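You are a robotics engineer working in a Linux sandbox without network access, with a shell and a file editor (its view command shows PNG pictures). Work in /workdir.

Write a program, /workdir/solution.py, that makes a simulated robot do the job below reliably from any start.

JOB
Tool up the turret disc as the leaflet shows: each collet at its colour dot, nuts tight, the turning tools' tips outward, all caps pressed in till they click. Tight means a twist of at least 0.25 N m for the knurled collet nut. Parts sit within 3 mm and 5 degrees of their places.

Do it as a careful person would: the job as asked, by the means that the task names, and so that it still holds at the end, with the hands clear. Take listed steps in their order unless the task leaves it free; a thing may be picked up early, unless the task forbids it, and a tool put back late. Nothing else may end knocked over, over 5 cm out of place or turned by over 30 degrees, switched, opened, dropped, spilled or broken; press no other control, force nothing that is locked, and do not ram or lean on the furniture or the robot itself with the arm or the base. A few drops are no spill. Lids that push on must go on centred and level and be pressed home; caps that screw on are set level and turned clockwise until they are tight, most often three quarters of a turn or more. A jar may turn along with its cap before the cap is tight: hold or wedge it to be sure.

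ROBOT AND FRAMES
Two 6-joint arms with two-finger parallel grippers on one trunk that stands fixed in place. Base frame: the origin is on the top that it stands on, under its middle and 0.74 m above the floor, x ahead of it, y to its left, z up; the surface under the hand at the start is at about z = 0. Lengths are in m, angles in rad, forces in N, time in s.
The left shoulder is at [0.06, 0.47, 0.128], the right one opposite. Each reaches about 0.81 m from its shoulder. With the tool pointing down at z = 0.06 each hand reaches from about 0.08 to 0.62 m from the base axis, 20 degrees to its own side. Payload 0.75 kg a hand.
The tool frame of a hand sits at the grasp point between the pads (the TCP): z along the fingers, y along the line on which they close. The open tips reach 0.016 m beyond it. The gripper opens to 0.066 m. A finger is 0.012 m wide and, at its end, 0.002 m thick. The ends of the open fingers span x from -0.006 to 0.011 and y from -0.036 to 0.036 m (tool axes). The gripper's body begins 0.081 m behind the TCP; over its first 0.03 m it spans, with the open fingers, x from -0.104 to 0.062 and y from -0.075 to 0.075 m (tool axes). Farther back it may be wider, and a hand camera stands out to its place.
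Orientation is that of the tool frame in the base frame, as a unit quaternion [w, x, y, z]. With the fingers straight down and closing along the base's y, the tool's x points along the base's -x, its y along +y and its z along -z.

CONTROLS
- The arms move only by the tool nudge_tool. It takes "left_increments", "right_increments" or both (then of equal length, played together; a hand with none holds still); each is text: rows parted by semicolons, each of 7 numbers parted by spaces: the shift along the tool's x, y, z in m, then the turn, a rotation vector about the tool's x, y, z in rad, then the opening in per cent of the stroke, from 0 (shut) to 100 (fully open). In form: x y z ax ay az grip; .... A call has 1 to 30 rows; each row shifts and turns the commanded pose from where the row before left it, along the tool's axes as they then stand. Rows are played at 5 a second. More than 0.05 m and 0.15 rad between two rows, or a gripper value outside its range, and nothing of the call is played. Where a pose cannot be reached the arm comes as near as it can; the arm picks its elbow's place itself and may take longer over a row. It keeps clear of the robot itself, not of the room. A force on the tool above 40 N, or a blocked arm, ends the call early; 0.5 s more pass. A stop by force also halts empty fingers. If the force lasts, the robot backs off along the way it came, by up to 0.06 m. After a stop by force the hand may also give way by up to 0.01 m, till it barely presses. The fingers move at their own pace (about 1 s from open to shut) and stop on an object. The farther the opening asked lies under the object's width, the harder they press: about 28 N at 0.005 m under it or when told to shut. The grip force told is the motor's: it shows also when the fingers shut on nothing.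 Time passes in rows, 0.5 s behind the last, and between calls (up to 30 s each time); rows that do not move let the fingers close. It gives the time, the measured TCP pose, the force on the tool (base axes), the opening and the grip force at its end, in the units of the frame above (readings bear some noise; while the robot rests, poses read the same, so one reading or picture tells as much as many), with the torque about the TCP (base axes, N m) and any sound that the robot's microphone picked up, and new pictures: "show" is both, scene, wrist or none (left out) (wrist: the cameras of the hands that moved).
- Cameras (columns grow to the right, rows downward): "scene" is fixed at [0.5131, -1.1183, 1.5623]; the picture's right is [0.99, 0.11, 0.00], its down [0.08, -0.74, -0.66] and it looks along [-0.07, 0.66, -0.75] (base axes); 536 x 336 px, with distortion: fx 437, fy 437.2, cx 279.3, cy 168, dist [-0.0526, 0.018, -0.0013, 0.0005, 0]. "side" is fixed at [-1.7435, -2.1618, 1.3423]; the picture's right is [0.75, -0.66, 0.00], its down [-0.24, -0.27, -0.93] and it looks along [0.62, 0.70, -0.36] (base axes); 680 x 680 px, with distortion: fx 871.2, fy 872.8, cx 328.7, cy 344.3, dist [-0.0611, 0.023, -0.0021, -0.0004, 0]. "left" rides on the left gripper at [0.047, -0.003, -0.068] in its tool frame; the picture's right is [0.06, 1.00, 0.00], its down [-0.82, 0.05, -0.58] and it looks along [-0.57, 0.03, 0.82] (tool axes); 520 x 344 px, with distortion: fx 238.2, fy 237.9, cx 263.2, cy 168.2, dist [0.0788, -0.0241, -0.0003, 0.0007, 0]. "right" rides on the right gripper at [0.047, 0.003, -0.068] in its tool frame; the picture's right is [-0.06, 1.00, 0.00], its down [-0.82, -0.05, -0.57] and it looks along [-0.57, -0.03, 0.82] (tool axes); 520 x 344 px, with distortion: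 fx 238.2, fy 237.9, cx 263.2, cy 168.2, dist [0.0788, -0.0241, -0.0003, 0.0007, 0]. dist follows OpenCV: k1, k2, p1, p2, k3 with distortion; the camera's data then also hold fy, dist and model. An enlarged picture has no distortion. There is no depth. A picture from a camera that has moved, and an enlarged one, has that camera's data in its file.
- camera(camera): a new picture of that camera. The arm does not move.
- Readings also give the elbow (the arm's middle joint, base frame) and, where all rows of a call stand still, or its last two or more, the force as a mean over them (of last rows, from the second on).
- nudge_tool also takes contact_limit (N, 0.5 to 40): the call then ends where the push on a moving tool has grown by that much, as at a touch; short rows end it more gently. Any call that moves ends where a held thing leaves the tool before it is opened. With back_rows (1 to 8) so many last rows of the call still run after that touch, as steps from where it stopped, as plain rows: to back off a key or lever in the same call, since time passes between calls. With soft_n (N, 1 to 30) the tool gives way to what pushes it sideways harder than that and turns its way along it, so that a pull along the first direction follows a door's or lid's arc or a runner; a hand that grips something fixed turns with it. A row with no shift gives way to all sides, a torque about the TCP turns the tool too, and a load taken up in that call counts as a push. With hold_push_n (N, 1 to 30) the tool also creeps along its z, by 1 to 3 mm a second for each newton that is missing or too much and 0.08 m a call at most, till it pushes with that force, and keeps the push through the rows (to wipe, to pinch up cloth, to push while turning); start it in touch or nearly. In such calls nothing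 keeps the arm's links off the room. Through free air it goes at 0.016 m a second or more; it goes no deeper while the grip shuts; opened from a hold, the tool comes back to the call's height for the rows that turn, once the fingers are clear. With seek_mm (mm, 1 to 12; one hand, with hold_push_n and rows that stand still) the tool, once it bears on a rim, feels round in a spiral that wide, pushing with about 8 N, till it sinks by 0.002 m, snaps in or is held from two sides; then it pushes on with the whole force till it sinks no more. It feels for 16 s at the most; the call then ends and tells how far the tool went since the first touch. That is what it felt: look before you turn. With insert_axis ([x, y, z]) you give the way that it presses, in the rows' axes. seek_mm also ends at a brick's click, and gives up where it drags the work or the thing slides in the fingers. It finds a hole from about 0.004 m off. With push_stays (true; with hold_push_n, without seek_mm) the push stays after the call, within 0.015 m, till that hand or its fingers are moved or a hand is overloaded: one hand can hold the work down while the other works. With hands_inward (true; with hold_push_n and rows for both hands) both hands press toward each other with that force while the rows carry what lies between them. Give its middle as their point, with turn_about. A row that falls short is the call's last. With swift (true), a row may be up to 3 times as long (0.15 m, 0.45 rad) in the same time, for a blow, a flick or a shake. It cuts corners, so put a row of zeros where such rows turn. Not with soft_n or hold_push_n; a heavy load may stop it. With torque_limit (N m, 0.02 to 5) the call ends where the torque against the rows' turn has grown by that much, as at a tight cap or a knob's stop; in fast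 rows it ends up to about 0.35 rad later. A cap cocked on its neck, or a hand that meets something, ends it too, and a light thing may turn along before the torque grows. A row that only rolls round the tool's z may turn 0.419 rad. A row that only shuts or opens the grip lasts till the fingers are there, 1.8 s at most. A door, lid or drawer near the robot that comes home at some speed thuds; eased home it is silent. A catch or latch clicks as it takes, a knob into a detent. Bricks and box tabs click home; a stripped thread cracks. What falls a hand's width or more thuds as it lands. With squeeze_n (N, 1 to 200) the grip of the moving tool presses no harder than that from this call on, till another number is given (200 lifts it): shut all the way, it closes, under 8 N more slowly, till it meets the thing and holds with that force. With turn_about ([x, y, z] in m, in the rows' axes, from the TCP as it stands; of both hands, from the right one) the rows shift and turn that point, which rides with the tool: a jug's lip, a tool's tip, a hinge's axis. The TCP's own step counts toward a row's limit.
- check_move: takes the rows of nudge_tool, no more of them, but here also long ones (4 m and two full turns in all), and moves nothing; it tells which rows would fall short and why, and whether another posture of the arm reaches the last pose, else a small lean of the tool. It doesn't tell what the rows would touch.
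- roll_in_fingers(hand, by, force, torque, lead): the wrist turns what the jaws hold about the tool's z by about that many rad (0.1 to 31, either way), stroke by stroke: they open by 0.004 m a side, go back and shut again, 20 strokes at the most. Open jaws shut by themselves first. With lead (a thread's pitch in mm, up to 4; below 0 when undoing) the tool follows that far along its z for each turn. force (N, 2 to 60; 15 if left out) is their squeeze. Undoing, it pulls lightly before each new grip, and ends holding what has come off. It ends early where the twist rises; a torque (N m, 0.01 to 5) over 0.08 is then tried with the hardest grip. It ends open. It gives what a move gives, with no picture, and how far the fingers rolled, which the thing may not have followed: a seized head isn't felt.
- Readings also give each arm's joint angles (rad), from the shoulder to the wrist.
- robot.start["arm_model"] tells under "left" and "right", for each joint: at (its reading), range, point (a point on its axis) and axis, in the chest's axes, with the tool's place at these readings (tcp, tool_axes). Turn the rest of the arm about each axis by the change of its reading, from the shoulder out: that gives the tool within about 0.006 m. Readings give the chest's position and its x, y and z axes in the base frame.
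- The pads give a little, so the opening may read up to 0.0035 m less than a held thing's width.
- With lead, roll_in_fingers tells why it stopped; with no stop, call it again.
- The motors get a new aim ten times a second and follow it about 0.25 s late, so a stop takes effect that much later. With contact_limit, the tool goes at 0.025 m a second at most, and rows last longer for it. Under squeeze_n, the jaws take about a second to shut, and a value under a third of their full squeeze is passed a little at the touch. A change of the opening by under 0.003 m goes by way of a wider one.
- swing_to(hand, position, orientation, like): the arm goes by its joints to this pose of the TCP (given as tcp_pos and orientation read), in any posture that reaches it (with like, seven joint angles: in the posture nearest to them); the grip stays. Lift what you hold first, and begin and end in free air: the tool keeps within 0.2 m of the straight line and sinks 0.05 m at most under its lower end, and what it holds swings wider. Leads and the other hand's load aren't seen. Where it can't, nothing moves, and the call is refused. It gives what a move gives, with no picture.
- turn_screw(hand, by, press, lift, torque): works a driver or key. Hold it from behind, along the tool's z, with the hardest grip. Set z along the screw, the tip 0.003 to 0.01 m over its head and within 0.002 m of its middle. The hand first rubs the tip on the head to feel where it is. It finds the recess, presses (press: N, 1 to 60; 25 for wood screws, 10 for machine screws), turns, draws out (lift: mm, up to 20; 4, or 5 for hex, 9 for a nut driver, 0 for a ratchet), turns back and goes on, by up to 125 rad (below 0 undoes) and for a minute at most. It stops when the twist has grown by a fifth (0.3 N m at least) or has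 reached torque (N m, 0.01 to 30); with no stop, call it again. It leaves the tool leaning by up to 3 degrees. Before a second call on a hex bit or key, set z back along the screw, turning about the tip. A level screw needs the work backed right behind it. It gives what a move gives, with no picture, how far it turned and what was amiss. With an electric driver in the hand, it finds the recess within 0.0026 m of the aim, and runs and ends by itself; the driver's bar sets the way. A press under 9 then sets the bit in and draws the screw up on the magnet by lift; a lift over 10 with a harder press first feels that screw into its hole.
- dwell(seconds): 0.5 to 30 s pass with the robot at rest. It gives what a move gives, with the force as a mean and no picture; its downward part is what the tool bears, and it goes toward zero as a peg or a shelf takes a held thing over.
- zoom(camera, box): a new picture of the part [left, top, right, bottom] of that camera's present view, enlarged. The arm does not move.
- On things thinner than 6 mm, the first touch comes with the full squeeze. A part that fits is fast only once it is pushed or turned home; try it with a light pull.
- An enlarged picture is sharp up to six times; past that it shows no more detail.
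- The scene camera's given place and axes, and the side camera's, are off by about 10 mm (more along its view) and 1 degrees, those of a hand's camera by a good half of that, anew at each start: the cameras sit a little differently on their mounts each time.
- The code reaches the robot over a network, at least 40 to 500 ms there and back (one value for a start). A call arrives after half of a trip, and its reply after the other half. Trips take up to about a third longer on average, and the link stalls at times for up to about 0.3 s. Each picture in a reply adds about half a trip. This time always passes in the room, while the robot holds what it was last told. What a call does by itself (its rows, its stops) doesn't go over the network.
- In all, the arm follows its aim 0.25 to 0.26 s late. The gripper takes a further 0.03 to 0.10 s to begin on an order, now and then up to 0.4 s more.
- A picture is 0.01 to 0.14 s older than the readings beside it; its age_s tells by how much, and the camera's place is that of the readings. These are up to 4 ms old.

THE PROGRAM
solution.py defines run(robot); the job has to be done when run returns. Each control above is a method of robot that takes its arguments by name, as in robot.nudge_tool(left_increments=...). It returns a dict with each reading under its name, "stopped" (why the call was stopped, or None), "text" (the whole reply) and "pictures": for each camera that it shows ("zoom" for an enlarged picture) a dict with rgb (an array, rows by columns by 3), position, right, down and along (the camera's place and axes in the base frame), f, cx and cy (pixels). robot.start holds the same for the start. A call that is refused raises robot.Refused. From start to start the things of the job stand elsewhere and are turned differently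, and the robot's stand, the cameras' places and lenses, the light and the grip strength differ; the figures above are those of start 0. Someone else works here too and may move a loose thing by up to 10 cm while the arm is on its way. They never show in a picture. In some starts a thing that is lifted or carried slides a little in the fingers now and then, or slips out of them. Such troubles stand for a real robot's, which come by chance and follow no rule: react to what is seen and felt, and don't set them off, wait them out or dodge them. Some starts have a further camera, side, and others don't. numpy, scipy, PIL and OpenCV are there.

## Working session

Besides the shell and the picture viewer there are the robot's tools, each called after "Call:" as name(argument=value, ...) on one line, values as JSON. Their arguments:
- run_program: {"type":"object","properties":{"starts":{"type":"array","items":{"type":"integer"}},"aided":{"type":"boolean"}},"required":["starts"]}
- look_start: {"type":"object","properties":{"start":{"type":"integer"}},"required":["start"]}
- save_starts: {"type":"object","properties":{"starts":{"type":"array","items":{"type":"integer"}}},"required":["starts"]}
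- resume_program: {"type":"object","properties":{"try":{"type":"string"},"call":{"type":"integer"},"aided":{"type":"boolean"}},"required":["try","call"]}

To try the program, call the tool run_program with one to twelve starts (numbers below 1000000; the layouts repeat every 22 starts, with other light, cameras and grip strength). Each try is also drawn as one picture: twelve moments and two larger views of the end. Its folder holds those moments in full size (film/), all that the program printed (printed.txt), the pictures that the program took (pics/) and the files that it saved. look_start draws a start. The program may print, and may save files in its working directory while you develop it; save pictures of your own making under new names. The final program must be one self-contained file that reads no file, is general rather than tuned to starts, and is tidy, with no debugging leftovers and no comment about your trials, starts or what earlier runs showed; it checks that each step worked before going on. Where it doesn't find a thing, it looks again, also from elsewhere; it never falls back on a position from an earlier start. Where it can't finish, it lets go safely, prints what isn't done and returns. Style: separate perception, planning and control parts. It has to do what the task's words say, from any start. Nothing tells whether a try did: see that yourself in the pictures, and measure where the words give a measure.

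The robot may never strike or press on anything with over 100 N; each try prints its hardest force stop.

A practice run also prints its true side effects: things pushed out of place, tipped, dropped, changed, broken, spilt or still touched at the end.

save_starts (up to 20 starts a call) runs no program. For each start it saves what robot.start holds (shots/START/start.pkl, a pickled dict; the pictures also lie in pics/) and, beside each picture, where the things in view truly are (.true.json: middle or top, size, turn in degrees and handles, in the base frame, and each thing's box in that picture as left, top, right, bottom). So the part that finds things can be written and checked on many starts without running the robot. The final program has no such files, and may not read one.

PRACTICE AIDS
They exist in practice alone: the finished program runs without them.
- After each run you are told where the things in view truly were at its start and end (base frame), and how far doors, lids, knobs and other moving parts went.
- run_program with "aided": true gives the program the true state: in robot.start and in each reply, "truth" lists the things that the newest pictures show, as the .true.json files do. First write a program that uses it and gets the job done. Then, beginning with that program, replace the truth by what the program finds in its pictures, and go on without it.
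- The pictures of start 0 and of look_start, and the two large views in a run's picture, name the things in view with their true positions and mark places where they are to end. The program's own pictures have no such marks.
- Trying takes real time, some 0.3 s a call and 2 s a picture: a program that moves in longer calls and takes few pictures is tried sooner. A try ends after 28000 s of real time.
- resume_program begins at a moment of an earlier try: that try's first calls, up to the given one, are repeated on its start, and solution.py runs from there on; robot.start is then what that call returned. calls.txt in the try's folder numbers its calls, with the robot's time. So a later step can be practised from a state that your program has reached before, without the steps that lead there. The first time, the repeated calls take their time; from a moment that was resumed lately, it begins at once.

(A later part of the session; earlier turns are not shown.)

Call:
run_program(starts=[134,136,137,138])

```text
start 134: the program ran to its end; ended at 2815 s after 1925 calls; force stops 0; side effects: none; picture: runs/035_start134/film.png
truly, at the start (base frame, m): collet holder middle [0.551, 0.37, 0.037], turned -135.0 degrees; red collet middle [0.411, -0.119, 0.038], turned -72.0 degrees; gold spot drill middle [0.467, -0.078, 0.037], turned -72.0 degrees; collet holder middle [0.577, 0.532, 0.037], turned -146.0 degrees; yellow collet middle [0.434, -0.19, 0.038], turned -72.0 degrees; black twist drill middle [0.482, -0.124, 0.042], turned -72.0 degrees; collet holder middle [0.212, 0.186, 0.037], turned -2.0 degrees; green collet middle [0.457, -0.261, 0.038], turned -72.0 degrees; silver reamer middle [0.497, -0.17, 0.041], turned -72.0 degrees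; turning holder middle [0.112, 0.249, 0.037], turned -118.0 degrees; black facing tool middle [0.503, -0.218, 0.039], turned -72.0 degrees; turning holder middle [0.247, 0.434, 0.023], turned -122.0 degrees; silver threading tool middle [0.519, -0.264, 0.039], turned -72.0 degrees; knurled collet nut middle [0.283, -0.006, 0.013], turned 79.0 degrees; knurled collet nut middle [0.223, -0.078, 0.013], turned 31.0 degrees; knurled collet nut middle [0.324, -0.26, 0.013], turned -10.0 degrees
truly, at the end (base frame, m): collet holder middle [0.442, 0.078, 0.065], turned -138.0 degrees; red collet middle [0.298, 0.078, 0.096], turned -165.0 degrees; gold spot drill middle [0.298, 0.078, 0.111], turned -18.0 degrees; collet holder middle [0.37, 0.252, 0.065], turned 87.0 degrees; yellow collet middle [0.442, 0.078, 0.096], turned 13.0 degrees; black twist drill middle [0.442, 0.078, 0.116], turned -7.0 degrees; collet holder middle [0.298, 0.078, 0.065], turned -137.0 degrees; green collet middle [0.37, 0.252, 0.096], turned 57.0 degrees; silver reamer middle [0.37, 0.252, 0.115], turned 12.0 degrees; turning holder middle [0.472, 0.15, 0.065], turned 0.0 degrees; black facing tool middle [0.31, 0.157, 0.099], turned -82.0 degrees; turning holder middle [0.268, 0.15, 0.065], turned -91.0 degrees; silver threading tool middle [0.516, -0.266, 0.039], turned -72.0 degrees; knurled collet nut middle [0.37, 0.252, 0.104], turned 102.0 degrees; knurled collet nut middle [0.442, 0.078, 0.104], turned 44.0 degrees; knurled collet nut middle [0.298, 0.078, 0.104], turned 100.0 degrees
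the collet holder at station 7: the collet holder is not where it was seen
the twist drill at station 4: the twist drill is not where it was seen
the facing tool at station 1: the facing tool is not in its seat
Stopped: no facing tool was found
Not done: the facing tool at station 1; the threading tool at station 5
calls 1925 troubles 3 real 1913

start 136: the program ran to its end; ended at 2466 s after 1470 calls; force stops 0; side effects: none; picture: runs/035_start136/film.png
truly, at the start (base frame, m): collet holder middle [0.213, 0.578, 0.037], turned 139.0 degrees; red collet middle [0.358, -0.083, 0.038], turned -99.0 degrees; gold spot drill middle [0.427, -0.073, 0.037], turned -99.0 degrees; collet holder middle [0.561, 0.367, 0.037], turned 66.0 degrees; yellow collet middle [0.346, -0.157, 0.038], turned -99.0 degrees; black twist drill middle [0.419, -0.121, 0.042], turned -99.0 degrees; collet holder middle [0.18, 0.227, 0.037], turned 45.0 degrees; green collet middle [0.334, -0.231, 0.038], turned -99.0 degrees; silver reamer middle [0.412, -0.168, 0.041], turned -99.0 degrees; turning holder middle [0.424, 0.543, 0.037], turned 37.0 degrees; black facing tool middle [0.395, -0.214, 0.039], turned -99.0 degrees; turning holder middle [0.478, 0.175, 0.037], turned -24.0 degrees; silver threading tool middle [0.388, -0.261, 0.039], turned -99.0 degrees; knurled collet nut middle [0.095, -0.085, 0.013], turned 25.0 degrees; knurled collet nut middle [0.231, -0.224, 0.013], turned -78.0 degrees; knurled collet nut middle [0.124, -0.214, 0.013], turned 70.0 degrees
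truly, at the end (base frame, m): collet holder middle [0.32, 0.202, 0.065], turned -3.0 degrees; red collet middle [0.248, 0.028, 0.096], turned -41.0 degrees; collet holder middle [0.392, 0.028, 0.065], turned 42.0 degrees; yellow collet middle [0.393, 0.028, 0.096], turned 58.0 degrees; black twist drill middle [0.392, 0.028, 0.116], turned 13.0 degrees; collet holder middle [0.248, 0.028, 0.065], turned -47.0 degrees; green collet middle [0.32, 0.202, 0.096], turned 177.0 degrees; silver reamer middle [0.32, 0.202, 0.115], turned 12.0 degrees; turning holder middle [0.422, 0.1, 0.065], turned 0.0 degrees; black facing tool middle [0.494, -0.483, 0.015], turned 89.0 degrees; turning holder middle [0.218, 0.1, 0.065], turned -91.0 degrees; silver threading tool middle [0.388, -0.262, 0.039], turned -99.0 degrees; knurled collet nut middle [0.32, 0.202, 0.104], turned 45.0 degrees; knurled collet nut middle [0.248, 0.028, 0.104], turned -4.0 degrees; knurled collet nut middle [0.392, 0.028, 0.104], turned -106.0 degrees; blue blanking cap middle [0.32, -0.002, 0.06], turned -40.0 degrees
the green collet at station 7: the green collet does not come up
the facing tool at station 1: the fingers shut to 0 mm on the facing tool
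Stopped: no facing tool was found
Not done: the facing tool at station 1; the threading tool at station 5
calls 1470 troubles 2 real 1611

start 137: the program ran to its end; ended at 2293 s after 1409 calls; force stops 11, the hardest at 40 N; side effects: none; picture: runs/035_start137/film.png
truly, at the start (base frame, m): collet holder middle [0.193, 0.138, 0.037], turned -5.0 degrees; red collet middle [0.375, -0.227, 0.038], turned -68.0 degrees; gold spot drill middle [0.428, -0.183, 0.037], turned -68.0 degrees; collet holder middle [0.564, 0.468, 0.037], turned 72.0 degrees; yellow collet middle [0.402, -0.296, 0.038], turned -68.0 degrees; black twist drill middle [0.446, -0.227, 0.042], turned -68.0 degrees; collet holder middle [0.552, 0.251, 0.037], turned -48.0 degrees; green collet middle [0.43, -0.366, 0.038], turned -68.0 degrees; silver reamer middle [0.464, -0.272, 0.041], turned -68.0 degrees; turning holder middle [0.303, 0.385, 0.037], turned -141.0 degrees; black facing tool middle [0.474, -0.32, 0.039], turned -68.0 degrees; turning holder middle [0.596, 0.337, 0.037], turned -15.0 degrees; silver threading tool middle [0.492, -0.364, 0.039], turned -68.0 degrees; knurled collet nut middle [0.277, -0.112, 0.013], turned 155.0 degrees; knurled collet nut middle [0.132, -0.173, 0.013], turned -121.0 degrees; knurled collet nut middle [0.265, -0.244, 0.013], turned -88.0 degrees
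truly, at the end (base frame, m): collet holder middle [0.298, -0.022, 0.065], turned -45.0 degrees; red collet middle [0.298, -0.022, 0.096], turned -30.0 degrees; gold spot drill middle [0.423, -0.184, 0.037], turned -67.0 degrees; collet holder middle [0.37, 0.152, 0.065], turned -178.0 degrees; yellow collet middle [0.442, -0.022, 0.096], turned -70.0 degrees; black twist drill middle [0.442, -0.228, 0.042], turned -67.0 degrees; collet holder middle [0.442, -0.022, 0.065], turned -45.0 degrees; green collet middle [0.37, 0.152, 0.096], turned -79.0 degrees; silver reamer middle [0.461, -0.273, 0.041], turned -67.0 degrees; turning holder middle [0.268, 0.05, 0.065], turned 90.0 degrees; black facing tool middle [0.472, -0.32, 0.039], turned -67.0 degrees; turning holder middle [0.472, 0.05, 0.065], turned 0.0 degrees; silver threading tool middle [0.491, -0.364, 0.039], turned -67.0 degrees; knurled collet nut middle [0.277, -0.112, 0.013], turned 155.0 degrees; knurled collet nut middle [0.132, -0.173, 0.013], turned -121.0 degrees; knurled collet nut middle [0.265, -0.244, 0.013], turned -88.0 degrees
 commanded pose is now the measured one
the collet holder at station 4: the left arm was stopped on its way: stopped in row 4 (left hand): the force on the tool passed its limit at 40 N (the readings are from after the stop); the commanded pose is now the measured one
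the collet holder at station 2: the right arm was stopped on its way: stopped in row 4 (right hand): the force on the tool passed its limit at 40 N (the readings are from after the stop); the commanded pose is now the measured one
the collet holder at station 2: the right arm was stopped on its way: stopped in row 3 (right hand): the force on the tool passed its limit at 40 N (the readings are from after the stop); the commanded pose is now the measured one
the collet holder at station 2: the right arm was stopped on its way: stopped in row 4 (right hand): the force on the tool passed its limit at 40 N (the readings are from after the stop); the commanded pose is now the measured one
the collet holder at station 2: the right arm was stopped on its way: stopped in row 4 (right hand): the force on the tool passed its limit at 40 N (the readings are from after the stop); the commanded pose is now the measured one
the collet holder at station 2: the right arm was stopped on its way: stopped in row 3 (right hand): the force on the tool passed its limit at 40 N (the readings are from after the stop); the commanded pose is now the measured one
the collet holder at station 2: the right arm was stopped on its way: stopped in row 4 (right hand): the force on the tool passed its limit at 40 N (the readings are from after the stop); the commanded pose is now the measured one
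the collet holder at station 2: the right arm was stopped on its way: stopped in row 4 (right hand): the force on the tool passed its limit at 40 N (the readings are from after the stop); the commanded pose is now the measured one
the collet holder at station 7: the collet holder does not go in
the turning holder at station 5: the turning holder is not where it was seen
the green collet at station 7: the green collet has not gone all the way in
the green collet at station 7: the green collet slipped from the left hand
Stopped: no green collet was found
Not done: the green collet at station 7; the spot drill at station 2; the twist drill at station 4; the reamer at station 7; the nut at station 7; the nut at station 4; the nut at station 2; the facing tool at station 1; the threading tool at station 5
calls 1409 troubles 14 real 1396

start 138: the program ran to its end; ended at 2438 s after 1278 calls; force stops 9, the hardest at 40 N; side effects: none; picture: runs/035_start138/film.png
truly, at the start (base frame, m): collet holder middle [0.594, 0.277, 0.037], turned -58.0 degrees; red collet middle [0.461, -0.233, 0.038], turned -107.0 degrees; collet holder middle [0.165, 0.364, 0.037], turned 16.0 degrees; yellow collet middle [0.439, -0.304, 0.038], turned -107.0 degrees; black twist drill middle [0.516, -0.278, 0.042], turned -107.0 degrees; collet holder middle [0.536, 0.005, 0.037], turned -104.0 degrees; green collet middle [0.417, -0.376, 0.038], turned -107.0 degrees; silver reamer middle [0.502, -0.324, 0.041], turned -107.0 degrees; turning holder middle [0.245, 0.439, 0.037], turned -101.0 degrees; black facing tool middle [0.48, -0.367, 0.039], turned -107.0 degrees; turning holder middle [0.566, 0.401, 0.037], turned -96.0 degrees; silver threading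 tool middle [0.466, -0.413, 0.039], turned -107.0 degrees; knurled collet nut middle [0.239, -0.213, 0.013], turned 170.0 degrees; knurled collet nut middle [0.332, -0.315, 0.013], turned 9.0 degrees; knurled collet nut middle [0.071, -0.307, 0.013], turned -50.0 degrees; blue blanking cap middle [0.096, 0.046, 0.012], turned 37.0 degrees
truly, at the end (base frame, m): collet holder middle [0.298, -0.072, 0.065], turned 132.0 degrees; red collet middle [0.298, -0.072, 0.096], turned -93.0 degrees; gold spot drill middle [0.298, -0.072, 0.111], turned -47.0 degrees; collet holder middle [0.442, -0.072, 0.065], turned -137.0 degrees; yellow collet middle [0.443, -0.072, 0.096], turned -76.0 degrees; black twist drill middle [0.443, -0.072, 0.116], turned -107.0 degrees; collet holder middle [0.37, 0.102, 0.065], turned 178.0 degrees; green collet middle [0.37, 0.102, 0.096], turned 60.0 degrees; silver reamer middle [0.37, 0.102, 0.115], turned 45.0 degrees; turning holder middle [0.472, 0.0, 0.065], turned 1.0 degrees; black facing tool middle [0.26, 0.0, 0.113], turned -90.0 degrees; turning holder middle [0.268, 0.0, 0.065], turned -90.0 degrees; silver threading tool middle [0.48, 0.0, 0.113], turned 90.0 degrees; knurled collet nut middle [0.37, 0.102, 0.104], turned -59.0 degrees; knurled collet nut middle [0.442, -0.072, 0.104], turned -41.0 degrees; knurled collet nut middle [0.298, -0.072, 0.104], turned -115.0 degrees
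the collet holder at station 7: the left arm was stopped on its way: stopped in row 9 (left hand): the force on the tool passed its limit at 40 N (the readings are from after the stop); the commanded pose is now the measured one
the collet holder at station 7: the left arm was stopped on its way: stopped in row 4 (left hand): the force on the tool passed its limit at 40 N (the readings are from after the stop); the commanded pose is now the measured one
the collet holder at station 7: the left arm was stopped on its way: stopped in row 4 (left hand): the force on the tool passed its limit at 40 N (the readings are from after the stop); the commanded pose is now the measured one
the collet holder at station 7: the left arm was stopped on its way: stopped in row 4 (left hand): the force on the tool passed its limit at 40 N (the readings are from after the stop); the commanded pose is now the measured one
the collet holder at station 7: the left arm was stopped on its way: stopped in row 3 (left hand): the force on the tool passed its limit at 40 N (the readings are from after the stop); the commanded pose is now the measured one
the collet holder at station 7: the left arm was stopped on its way: stopped in row 3 (left hand): the force on the tool passed its limit at 40 N (the readings are from after the stop); the commanded pose is now the measured one
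the collet holder at station 7: the left arm was stopped on its way: stopped in row 3 (left hand): the force on the tool passed its limit at 40 N (the readings are from after the stop); the commanded pose is now the measured one
the spot drill at station 2: the spot drill is not where it was seen
The disc is tooled up.
calls 1278 troubles 8 real 1583
```

```bash
cd /workdir; for s in 134 136; do echo "#### $s"; sed -n '/== the nut at station 2/,$p' runs/035_start$s/dev.txt | cut -c1-250; done
```

```text
#### 134
[1297] == the nut at station 2 t=1730 real 1229
[1297] pick nut [ 324.  -257.9   14.3] up 1.0 r p29 h8 w41 c0.2 o58
[1300]  pre 0.84 [-0.4  0.8 -0.9]
[1306]  grabbed gap 40.7 [ 0.  -0.9 -0.  -0.1  0.2  0. ]
[1310] insert the nut at station 2 r p30 h8 w41 c1.2 o58
[1313]  held 0.92/118 [ 0.3 -0.6  0.9] [-0.1  0.4 -0.1]
[1315]  seat disc 0.76/179 [ 0.3 -0.6  0.2]
[1316]  seat collet holder 0.00/0 [0. 0. 0.]
[1332]  lower True (0.3, 0) 0.7,-0.2,68 0.4,0.2,62 0.1,0.1,57 -0.2,-0.0,52 0.3,0.3,45 -0.0,-0.0,39 -0.2,-0.2,35 0.4,0.1,30 0.4,-0.1,27 0.2,-0.4,26 -0.0,-0.7,23 1.1,-0.3,18 0.5,-0.4,16 -0.3,-0.5,15 -0.6,-0.6,12(4N) -0.4,-0.2,5
[1340]  done 0.74 [-0.2 -1.2  5. ] tilt 0.7
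[1344]  done 0.66 [-0.2  0.9  5.1] tilt 0.4
[1354]   stroke 150 tz 0.06 [-0.1 -2.1  6.8] gap 40.0 [291.7  79.8 119.3]
[1360]   stroke 151 tz 0.08 [-2.6  2.8  8.3] gap 40.3 [291.   79.3 119.2]
[1366]   stroke 150 tz 0.05 [ 1.5 -2.8  0.2] gap 40.0 [291.6  79.9 114.7]
[1372]   stroke 150 tz 0.11 [-1.1  0.3  5.1] gap 40.0 [291.5  79.7 116.9]
[1378]   stroke 150 tz 0.05 [-2.2  1.6  6.4] gap 40.0 [291.9  79.8 115.4]
[1383]      stopped in row 11 (left hand): the torque grew by the amount asked; th
[1383]   stroke -49 tz -0.05 [-0.6  1.9  0. ] gap 40.3 [295.7  80.1 117.3]
[1397]   wrench True friction 0.07 -0.01 0.08 0.42 0.35 0.28 0.22 0.18 0.12 0.03 0.22 0.40 0.52
[1405]  done 0.62 [-0.5  0.7  1. ] tilt 0.4
[1405] == the facing tool at station 1 t=1940 real 1392
[1405] pick facing tool [ 500.6 -215.5   38.9] up 1.0 r p59 h56 w12 c3.3 o28
[1409]  pre 0.78 [3.7 0.2 0.1]
[1416]  grabbed gap 11.5 [ 0.2  1.2  0.2 -0.4 -0.7 -0.7]
[1420] set down [120.  -73.7   5.2] up 0.5 r p59 h56 w12 c0.0 o28
[1423]  held 0.78/100 [-1.3 -0.1  0.8] [0.2 0.9 0.6]
[1434] pick facing tool [119.9 -98.3  30.4] up 0.5 r p90 h30 w12 c0.2 o28
[1436]  pre 0.45 [-0.2  7.4 -0. ]
[1436] pick facing tool [119.7 -90.9  30.4] up 0.5 r p80 h28 w12 c0.1 o28
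[1438]  pre 0.47 [-0.3  0.9 -0.1]
[1444]  grabbed gap 11.1 [ 0.4  0.2  0.2 -0.2  0.5  0.1]
[1448] hand over [340.  -70.1 185.4] r p80 h29 w12 c0.3 o24 | l p25 h52 w12 c0.4 o24
[1451]  held 0.39/61 [5.5 0.4 3.3] [ -0.1 -23.2  -0.4]
[1453]  offer 0.40/180 [-0.8  1.8 -0.5]
[1459]  grabbed gap 11.1 [ 0.9  1.  -0.2 -0.1 -0.8 -0.4]
[1464] insert the facing tool at station 1 l p24 h52 w12 c0.4 o28
[1466]  held 0.19/53 [-0.1  0.2 -1.5] [0.2 0.4 0. ]
[1468]  seat disc 0.77/107 [ 0.3 -0.3  0.3]
[1469]  seat turning holder 0.51/28 [ 0.1  0.5 -0.5]
[1479]  lower False (0.3, 0) 0.1,-0.3,41 0.1,-0.2,38 0.4,-0.8,35 1.1,-1.3,33 -0.1,-0.9,30(11N) -1.0,-1.0,30(15N) -1.5,-1.2,27(16N) -2.0,-1.3,27(8N)
[1483]  held 0.25/118 [-9.1  0.2  6.3] [ -0.3 -14.7  -0.2]
[1483] insert the facing tool at station 1 l p38 h60 w12 c0.9 o28
[1485]  held 0.23/120 [-0.9  0.   0.5] [-0.   0.6 -0.1]
[1487]  seat disc 0.60/64 [-0.1 -0.4  0.3]
[1488]  seat turning holder 0.18/23 [-0.1 -0.3 -0. ]
[1497]  lower False (0.3, 0) 0.0,-0.6,44 0.6,-0.9,40 -0.2,-0.5,35 0.5,-0.8,32 -0.4,0.0,27 0.0,-0.5,26 0.7,-0.8,21 0.8,-0.6,19(4N) 4.5,-1.0,15(15N)
[1503]  held 0.21/120 [-0.3  0.   1.7] [-0.  -1.1  0. ]
[1505]  seat disc 0.53/58 [-0.1 -0.3  0.3]
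[1506]  seat turning holder 0.15/24 [0.  0.2 0. ]
[1516]  lower False (0.3, 0) 0.2,-1.1,40 0.6,-1.3,37 0.2,-0.3,32 0.8,-0.9,29 0.8,-0.2,25 0.3,0.1,20 0.2,0.3,17 4.4,-0.4,12(12N)
[1523]  held 0.21/120 [-1.3  0.1  0.1] [-0.1 -0.8 -0.1]
[1525]  seat disc 0.57/66 [ 0.1 -0.5  0.3]
[1526]  seat turning holder 0.18/25 [ 0.3 -0.2 -0. ]
[1536]  lower False (0.3, 0) -0.2,-0.8,43 0.4,-1.6,39 0.2,-1.0,35 0.4,-0.4,31 0.8,-0.8,28 0.7,-0.7,25 0.3,-0.4,21 0.2,0.2,18 3.2,-1.2,17(14N)
[1541]  held 0.23/120 [-1.9  0.2 -0.2] [ 0.1 -0.3  0.1]
[1543]  seat disc 0.50/57 [ 0.1 -0.4  0.4]
[1544]  seat turning holder 0.11/23 [ 0.  -0.3  0. ]
[1555]  lower False (1.5, 0) 1.2,-1.7,44 1.2,-1.7,41 1.4,-1.7,38 1.1,-0.6,34 2.0,-0.8,32 2.5,-0.9,28 1.7,-0.4,26 1.3,0.1,22 1.4,-0.4,18 2.5,-1.1,16(14N)
[1560]  held 0.25/118 [-1.3  0.2  0.6] [-0.1  0.6 -0.2]
[1562]  seat disc 0.49/57 [-0.1 -0.2  0.4]
[1563]  seat turning holder 0.15/24 [ 0.1 -0.   0. ]
[1573]  lower False (-1.1, 0) -1.5,-0.8,40 -0.8,-1.5,39 -1.5,-0.1,34 -0.3,-1.3,33 -1.2,-0.8,28 -0.7,-0.5,25 -1.5,0.1,22 -1.4,-0.3,19 -1.0,-0.8,17(12N)
[1579]  held 0.28/115 [ 0.3  0.1 -1.9] [-0.1  0.2 -0.1]
[1581]  seat disc 0.46/49 [ 0.  -0.2  0.3]
[1582]  seat turning holder 0.23/26 [ 0.2 -0.4  0. ]
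[1594]  lower False (0.3, 1.3) -0.8,-0.2,41 -0.0,-0.5,40 -0.5,0.1,37 0.3,0.2,33 1.5,-0.2,31 0.5,0.8,27 0.8,0.6,27 0.7,0.7,25 0.7,0.8,21 1.2,0.2,18(7N) 3.6,-1.1,16(16N)
[1600]  held 0.28/106 [-1.5  0.   0.5] [ 0.  -0.3 -0.1]
[1600] insert the facing tool at station 1 l p39 h65 w12 c0.9 o28
[1602]  held 0.30/108 [-0.3  0.1  0.1] [ 0.1  0.1 -0.1]
[1604]  seat disc 0.52/63 [ 0.1 -0.3  0.3]
[1605]  seat turning holder 0.21/27 [ 0.5  0.4 -0.1]
[1615]  lower True (0.3, 0) 0.2,-1.2,42 -1.0,0.1,37 0.2,-0.9,34 0.6,-1.1,29 0.6,-0.9,26 0.3,-0.4,22 -0.1,-0.3,18 1.3,-0.4,14(12N)
[1622]  done 0.21 [ 0.2  0.5 -0.2] tilt 0.9
[1627]  done 0.22 [-0.2  0.5  8.6] tilt 0.6
[1627] TROUBLE the facing tool is not in its seat
[1924] == clearing the hands t=2808 real 1910
#### 136
[922] == the nut at station 2 t=1378 real 952
[922] pick nut [ 233.2 -220.    13.4] up 1.0 r p-14 h10 w41 c0.1 o58
[925]  pre 0.67 [ 1.6 -0.2  0.5]
[931]  grabbed gap 40.6 [-0.2 -0.1 -0.   0.5  0.1 -0.3]
[935] insert the nut at station 2 r p-14 h10 w41 c0.3 o58
[937]  held 0.58/127 [ 0.3 -0.2 -0.7] [-0.4  0.9  0.2]
[939]  seat disc 0.66/187 [-0.1 -0.  -0.3]
[940]  seat collet holder 0.57/166 [-0.2  0.4 -0.1]
[958]  lower False (0.3, 0) 0.2,-1.2,73 -0.2,-0.5,63 -0.9,-0.1,55 1.7,-1.1,54 1.5,-0.8,48 -0.7,0.4,38 0.5,-0.5,34 0.1,-0.1,31 1.4,-0.8,31 1.0,-1.5,27 -0.8,-0.8,21 0.1,-0.9,20 -0.1,-0.9,18 0.0,0.3,16 1.1,0.3,14 2.2,-0.1,13(6N) 3.3,0.1,13(6N) 4.9,0.5,1
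[967]  held 0.58/125 [ 0.4 -0.2 -0.7] [-0.   9.7  0. ]
[969]  seat disc 0.63/235 [-0.1  0.4  0.5]
[970]  seat collet holder 0.58/53 [-0.1  0.   0.1]
[980]  lower False (0.3, 0) -0.6,0.0,84 0.2,-1.2,81 0.2,-1.0,75 -0.3,-0.6,68 0.7,-0.9,65 1.6,0.3,60 0.4,1.4,52 0.2,-0.3,47 -0.0,-0.4,40 -0.9,0.1,39
[987]  held 0.56/126 [ 0.  -0.1  0.1] [-0.1  0.1  0.1]
[989]  seat disc 0.61/236 [-0.1  0.7  0.4]
[990]  seat collet holder 0.65/42 [-0.1  0.   0.1]
[1000]  lower False (0.3, 0) 0.0,-0.5,83 -0.1,-0.6,77 1.5,-1.1,75 0.3,-0.2,66 0.5,-0.9,62 0.3,-0.7,57 0.6,-0.8,52 0.5,-0.5,46 0.3,-0.2,40 -0.3,0.3,39
[1006]  held 0.57/125 [-0.5  0.7 -0.6] [ 0.1  0.1 -0.1]
[1008]  seat disc 0.63/231 [-0.4  0.7  0.4]
[1009]  seat collet holder 0.58/51 [-0.  0.  0.]
[1017]  lower False (1.5, 0) 0.4,-1.1,85 1.1,-1.5,82 2.1,-0.5,76 1.7,0.4,69 2.1,0.4,64 1.7,0.8,58 1.3,-0.4,53 -0.6,0.6,51
[1022]  held 0.59/123 [ 0.3 -0.1 -0.1] [-0.1  0.   0.1]
[1024]  seat disc 0.63/225 [-0.1  0.6  0.5]
[1025]  seat collet holder 0.54/61 [-0.1  0.2 -0.1]
[1043]  lower True (-1.1, 0) -0.7,0.7,83 -0.7,0.1,77 -1.3,1.1,70 0.0,0.2,68 -1.1,1.0,61 -0.8,-0.6,58 -0.5,-1.3,52 -1.9,-0.4,44 -1.3,-0.7,38 -0.6,-1.0,32 -1.6,-0.4,27 -1.0,0.8,24 0.0,0.9,21 -0.6,1.2,18 -1.4,0.7,14 -2.1,0.5,9 -1.3,0.2,7(8N) -1.0,0.1,6(
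[1050]  done 0.57 [ 0.1 -0.3  6.2] tilt 0.3
[1053]  done 0.64 [-0.2 -0.3  5.7] tilt 0.7
[1065]   stroke 165 tz 0.09 [ 0.4 -1.7  2.2] gap 40.0 [245.1  30.2 117.9]
[1071]   stroke 165 tz 0.03 [ 3.8 -9.5  1.2] gap 41.2 [244.9  30.2 118.2]
[1077]   stroke 166 tz 0.11 [ 0.8 -3.1  6.8] gap 40.0 [244.8  30.1 120.2]
[1083]   stroke 165 tz 0.05 [ 1.7 -6.3  4.9] gap 41.2 [244.1  29.9 117. ]
[1089]   stroke 165 tz 0.08 [ 1.  -5.7  7.3] gap 40.0 [243.5  29.5 116.4]
[1094]      stopped in row 26 (left hand): the torque grew by the amount asked; th
[1094]   stroke -123 tz -0.05 [-1.1  3.2 -0.6] gap 41.2 [245.8  29.  115.3]
[1107]   wrench True friction 0.08 -0.03 0.23 0.46 0.47 0.41 0.41 0.37 0.18 0.26 0.44 0.52
[1114]  done 0.64 [-0.5  0.1  1.2] tilt 0.7
[1114] == the facing tool at station 1 t=1655 real 1171
[1114] pick facing tool [ 398.2 -209.8   37.5] up 1.0 r p59 h54 w12 c2.0 o28
[1118]  pre 0.71 [-0.8  1.7 -0.3]
[1124]  grabbed gap 11.6 [-0.6 -1.1  0.2 -0.2 -0.7 -0.9]
[1128] set down [ 525.5 -480.     5.2] up 0.5 r p59 h53 w12 c0.0 o28
[1131]  held 0.73/91 [-0.7  0.3  1.7] [-0.4  0.6 -0.4]
[1141] pick facing tool [ 500.5 -478.8   30.4] up 0.5 r p59 h39 w12 c0.0 o28
[1143]  pre 0.39 [-0.2  0.  -0.1]
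[1149] TROUBLE the fingers shut to 0 mm on the facing tool
[1468] == clearing the hands t=2453 real 1605
```

```bash
cd /workdir && sed -n '/== the collet holder at station 4/,/== the turning holder at station 5/p' runs/035_start137/dev.txt | cut -c1-200
```

```text
[278] == the collet holder at station 4 t=477 real 303
[278] pick collet holder [555.2 245.1  39. ] up 1.0 l p-25 h40 w46 c0.1 o62
[280]  pre 0.63 [1.2 0.6 0.2]
[287]  grabbed gap 45.8 [-1.5 -0.  -0.5 -0.1 -0.2 -0.1]
[292] insert the collet holder at station 4 l p-25 h41 w46 c1.4 o62
[294]  held 0.54/215 [-0.5  0.3 -0.7] [ 0.3  0.3 -0.3]
[296]  seat disc 0.69/86 [1.4 0.8 0.7]
[296]  lower False (0.3, 0) 
[299]  held 0.52/215 [ 0.3  0.5 -0.4] [ 0.3  0.2 -0.2]
[301]  seat disc 0.75/61 [1.  0.8 0.6]
[312]  lower False (0.3, 0) 0.6,0.6,50 0.5,0.7,46 1.1,0.2,45 0.6,0.5,40 0.3,0.5,36 -0.0,0.8,34 1.2,0.6,32 1.6,1.0,31 1.4,0.5,30 2.2,0.6,30(5N)
[317]  held 0.52/215 [ 0.4  0.3 -0. ] [ 0.1  1.  -0.2]
[319]  seat disc 0.77/70 [1.1 0.9 0.6]
[327]  lower False (0.3, 0) -0.1,-0.4,41 -0.0,1.1,38 -0.5,1.2,34 0.7,0.9,35 2.5,0.7,35 2.1,0.7,32 2.8,0.2,32 4.2,0.3,32(5N)
[333]  held 0.53/213 [-1.8  0.6 -2.5] [ 0.2  1.9 -0.2]
[335]  seat disc 0.59/78 [1.3 0.9 0.7]
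[348]  lower False (1.5, 0) 1.7,-0.0,50 2.1,-0.2,48 0.5,0.3,42 2.4,-0.1,43 1.9,0.0,39 2.4,0.1,38 1.5,0.3,32 1.5,0.4,30 1.4,0.5,28 1.8,0.1,24
[354]  held 0.53/214 [1.8 0.4 2.5] [ 0.2 -1.8 -0.2]
[356]  seat disc 0.63/77 [1.1 0.8 0.8]
[359]  lower False (-1.1, 0) 
[362]  held 0.53/215 [0.5 0.3 0.9] [ 0.2 -0.1 -0.3]
[364]  seat disc 0.76/62 [1.3 0.9 0.7]
[372]  lower False (0.3, 1.3) 0.6,-0.9,49 1.0,1.2,45 -0.3,1.4,38 0.6,1.7,38 -0.1,1.7,32 1.3,1.4,31 1.6,0.1,30(6N) 3.9,-0.2,30(9N)
[378]  held 0.42/215 [-1.1  0.1  1. ] [ 0.3 -4.3 -0.1]
[380]  seat disc 0.74/62 [1.  0.9 0.8]
[389]  lower False (0.3, -1.3) 1.7,-1.8,48 0.7,-1.8,41 1.2,-1.8,39 3.2,-2.0,39
[392]  held 0.51/215 [ 0.4  0.5 -0.9] [ 0.3 -1.4 -0.1]
[394]  seat disc 0.75/64 [1.1 0.9 0.8]
[396]  lower False (2.6, 0) 
[398]      stopped in row 2 (left hand): the force on the tool passed its limit a
[399]  held 0.54/214 [-0.3  0.5 -0.3] [ 0.2 -0.2 -0. ]
[401]  seat disc 0.68/91 [1.2 1.  0.5]
[405]  lower False (-2.3, 0) -2.4,-0.3,34 -1.8,-0.5,32 -1.2,-0.4,31 0.7,-0.2,30
[408]      stopped in row 2 (left hand): the force on the tool passed its limit a
[408] TROUBLE the collet holder does not go in
[413] insert the collet holder at station 4 l p-20 h40 w46 c4.2 o62
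[414]      stopped in row 3 (left hand): the force on the tool passed its limit a
[414] TROUBLE the left arm was stopped on its way: stopped in row 3 (left hand): the force on the tool passed its limit at 40 N (the readings are from after the stop); the commanded pose is now the me
[427]      stopped in row 4 (left hand): the force on the tool passed its limit a
[427] TROUBLE the left arm was stopped on its way: stopped in row 4 (left hand): the force on the tool passed its limit at 40 N (the readings are from after the stop); the commanded pose is now the me
[447] insert the collet holder at station 4 l p-20 h40 w46 c6.2 o62
[450]  held 0.50/195 [-2.4  0.6 -2.3] [ 0.1 -1.8 -0.1]
[452]  seat disc 0.72/94 [1.1 1.  0.7]
[464]  lower True (0.3, 0) 1.9,0.4,51 1.4,0.5,46 1.1,0.5,38 2.2,0.4,37 1.3,0.2,26 1.4,0.3,17 1.5,0.2,11 1.3,0.5,1 1.3,0.5,1 1.3,0.5,1 1.5,0.4,1
[471]  done 0.39 [ 1.1  0.4 -0.1] tilt 0.8
[471] == the collet holder at station 2 t=703 real 460
[471] pick collet holder [195.2 134.9  37.2] up 1.0 r p-19 h40 w46 c0.4 o62
[474]  pre 0.58 [-1.1  1.6  0.3]
[479]  grabbed gap 45.8 [ 0.1 -0.3  0.7  0.   0.9  0.1]
[488] insert the collet holder at station 2 r p-19 h39 w46 c0.3 o62
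[489]      stopped in row 4 (right hand): the force on the tool passed its limit 
[489] TROUBLE the right arm was stopped on its way: stopped in row 4 (right hand): the force on the tool passed its limit at 40 N (the readings are from after the stop); the commanded pose is now the 
[490]      stopped in row 3 (right hand): the force on the tool passed its limit 
[490] TROUBLE the right arm was stopped on its way: stopped in row 3 (right hand): the force on the tool passed its limit at 40 N (the readings are from after the stop); the commanded pose is now the 
[491]      stopped in row 4 (right hand): the force on the tool passed its limit 
[491] TROUBLE the right arm was stopped on its way: stopped in row 4 (right hand): the force on the tool passed its limit at 40 N (the readings are from after the stop); the commanded pose is now the 
[492]      stopped in row 4 (right hand): the force on the tool passed its limit 
[492] TROUBLE the right arm was stopped on its way: stopped in row 4 (right hand): the force on the tool passed its limit at 40 N (the readings are from after the stop); the commanded pose is now the 
[493]      stopped in row 3 (right hand): the force on the tool passed its limit 
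[493] TROUBLE the right arm was stopped on its way: stopped in row 3 (right hand): the force on the tool passed its limit at 40 N (the readings are from after the stop); the commanded pose is now the 
[494]      stopped in row 4 (right hand): the force on the tool passed its limit 
[494] TROUBLE the right arm was stopped on its way: stopped in row 4 (right hand): the force on the tool passed its limit at 40 N (the readings are from after the stop); the commanded pose is now the 
[495]      stopped in row 4 (right hand): the force on the tool passed its limit 
[495] TROUBLE the right arm was stopped on its way: stopped in row 4 (right hand): the force on the tool passed its limit at 40 N (the readings are from after the stop); the commanded pose is now the 
[509] insert the collet holder at station 2 r p-19 h39 w46 c2.3 o62
[512]  held 0.53/215 [-2.3 -0.2  4.5] [-0.  -1.5  0.2]
[514]  seat disc 0.42/195 [0.3 1.  0.1]
[521]  lower False (0.3, 0) 0.8,-0.8,52 -0.6,-0.3,47 0.1,0.2,43 0.3,0.7,39 -0.6,0.7,34 0.6,0.9,32 1.7,0.1,31(10N)
[527]  held 0.54/214 [ 0.3 -0.4  0. ] [-0.1 -0.  -0.1]
[529]  seat disc 0.50/192 [1.  0.8 0.4]
[541]  lower False (0.3, 0) -0.6,0.2,49 0.7,1.2,48 0.2,0.9,45 0.8,1.5,43 1.3,1.3,41 -0.7,0.8,36 -0.0,0.9,35 0.1,0.9,35 -0.2,0.8,33 1.1,0.1,32
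[546]  held 0.56/213 [-0.1 -0.1 -0.5] [-0.1  0.  -0. ]
[548]  seat disc 0.45/188 [0.6 0.9 0.4]
[558]  lower False (0.3, 0) 1.5,1.2,50 -0.1,0.7,45 -0.1,0.8,41 0.5,0.1,38 1.2,0.2,33 0.5,0.4,31(7N) 2.4,0.5,32(11N)
[564]  held 0.55/214 [0.4 0.1 0. ] [-0.1  1.4  0.1]
[566]  seat disc 0.43/183 [ 0.7  0.9 -0.2]
[578]  lower False (1.5, 0) 1.1,0.5,50 1.9,0.9,48 1.3,0.6,45 1.9,0.8,44 1.3,0.5,40 2.8,-0.4,39 1.6,-0.7,35 1.3,-0.8,33 1.9,0.4,33(8N)
[584]  held 0.56/213 [ 0.  -0.3  0.1] [-0.1  0.4 -0.1]
[586]  seat disc 0.45/188 [0.5 0.7 0.3]
[600]  lower True (-1.1, 0) -0.6,-0.2,50 -1.7,-0.2,46 -1.1,0.3,42 -0.0,0.3,38 -1.3,-0.0,33 0.1,0.5,31 0.2,0.3,26 0.1,0.5,18 0.5,0.4,10 0.6,0.3,4 1.7,0.1,2(7N)
[607]  done 0.50 [0.7 1.  0.9] tilt 0.3
[607] == the collet holder at station 7 t=879 real 574
[607] pick collet holder [568.1 463.7  38.2] up 1.0 l p0 h37 w46 c0.0 o62
[610]  pre 0.70 [1.3 0.4 0.3]
[616]  grabbed gap 45.8 [ 0.2 -0.7  0.6  0.   0.3  0.2]
[622] insert the collet holder at station 7 l p0 h36 w46 c0.0 o62
[624]  held 0.24/214 [-0.4  0.4  0.8] [-0.2  0.1 -0.3]
[626]  seat disc 0.72/267 [ 1.3 -0.5  0.4]
[637]  lower False (0.3, 0) 0.3,1.3,46 0.2,1.5,43 0.7,1.5,41 0.0,0.9,36 -0.1,0.6,33 -0.2,0.5,29 0.5,0.4,28(5N) 0.5,0.2,28(14N)
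[643]  held 0.26/215 [-0.6  0.3  2.5] [-0.3 -0.4  0.1]
[645]  seat disc 0.71/280 [ 1.3 -0.2  0.2]
[655]  lower False (0.3, 0) 0.3,0.0,49 0.2,0.2,46 0.9,0.5,42 -1.2,-1.2,36 -0.8,-0.7,34 0.3,0.5,30 1.5,1.8,28 1.9,1.1,28(10N)
[661]  held 0.27/212 [ 0.2  0.5 -1.5] [ 0.1  4.4 -0. ]
[663]  seat disc 0.66/279 [ 1.4 -0.4  0.5]
[674]  lower False (0.3, 0) 0.7,1.5,51 1.4,1.9,50 -1.0,1.6,45 -1.0,1.5,42 -0.1,2.6,41 0.5,1.3,37 1.4,1.4,36 -0.2,-0.2,32 0.8,0.4,31 1.3,1.2,29(8N)
[679]  held 0.28/212 [0.4 0.3 0.2] [ 0.2 -0.2 -0.1]
[681]  seat disc 0.63/243 [ 1.4 -0.3  0.3]
[691]  lower False (1.5, 0) 1.6,1.1,50 1.7,1.0,46 1.7,0.7,43 1.9,0.8,39 1.8,-0.3,35 1.6,-0.5,33 2.3,0.4,29 2.7,1.0,29(11N)
[696]  held 0.27/212 [-0.2  0.3 -0.1] [ 0.2 -0.3 -0.1]
[698]  seat disc 0.68/262 [ 1.3 -0.5  0.5]
[708]  lower False (-1.1, 0) 0.0,0.7,52 0.9,1.4,49 -1.1,0.3,44 -0.9,0.6,41 -1.2,0.5,37 -0.5,1.1,33 -1.7,0.5,28 -1.0,-0.1,27(5N) -1.0,-0.3,27(17N)
[713]  held 0.28/212 [-0.3  0.5 -0.1] [ 0.1  0.1 -0. ]
[715]  seat disc 0.64/259 [ 1.3 -0.4  0.6]
[725]  lower False (0.3, 1.3) 0.8,2.9,50 0.4,2.4,46 0.4,2.5,42 -0.0,2.1,38 0.4,2.5,34 -0.4,1.9,29 0.0,1.4,28(8N) -0.1,1.2,28(15N)
[731]  held 0.25/212 [0.7 0.5 0.2] [ 0.5  0.1 -0.1]
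[733]  seat disc 0.65/249 [ 1.6 -0.6  0.6]
[743]  lower False (0.3, -1.3) 1.5,-0.5,49 0.7,-1.0,45 0.4,-1.4,41 0.3,-0.4,37 -0.1,-0.5,33 0.4,-0.3,29 -0.8,0.1,28(7N) -0.9,0.2,28(15N)
[748]  held 0.26/212 [-0.5  0.4  0. ] [ 0.2 -0.3 -0.1]
[750]  seat disc 0.65/252 [ 1.7 -0.3  0.4]
[759]  lower False (2.6, 0) 2.1,2.0,50 5.0,2.1,48 3.1,0.1,42 3.6,0.7,40 2.5,-0.0,36 2.0,0.1,34 2.6,0.7,30 2.4,1.1,29(10N)
[765]  held 0.26/212 [0.1 0.6 0.2] [ 0.4  0.  -0.1]
[767]  seat disc 0.64/267 [ 1.5 -0.4  0.5]
[778]  lower False (-2.3, 0) -1.9,0.6,49 -2.4,1.2,47 -2.2,1.6,44 -3.0,1.3,40 -2.4,1.4,36 -2.3,1.0,34 -2.0,0.4,30 -1.0,-0.3,26(5N) -1.0,-0.2,26(17N)
[783] TROUBLE the collet holder does not go in
[783] insert the collet holder at station 7 l p-3 h39 w46 c0.4 o62
[786]  held 0.28/211 [ 1.9 -0.2  0. ] [-0.3  0.4  0.4]
[788]  seat disc 0.74/91 [0.3 0.5 0.6]
[798]  lower True (0.3, 0) -0.7,-1.4,49 1.9,-0.1,44 1.1,-1.3,42 0.4,-1.8,38 1.1,-0.8,34 0.1,-0.6,30 -0.1,-0.7,27 0.1,-0.3,19 -0.2,-0.3,18(14N)
[805]  done 0.52 [-0.3  1.5  0.8] tilt 0.6
[805] == the turning holder at station 5 t=1098 real 719
```

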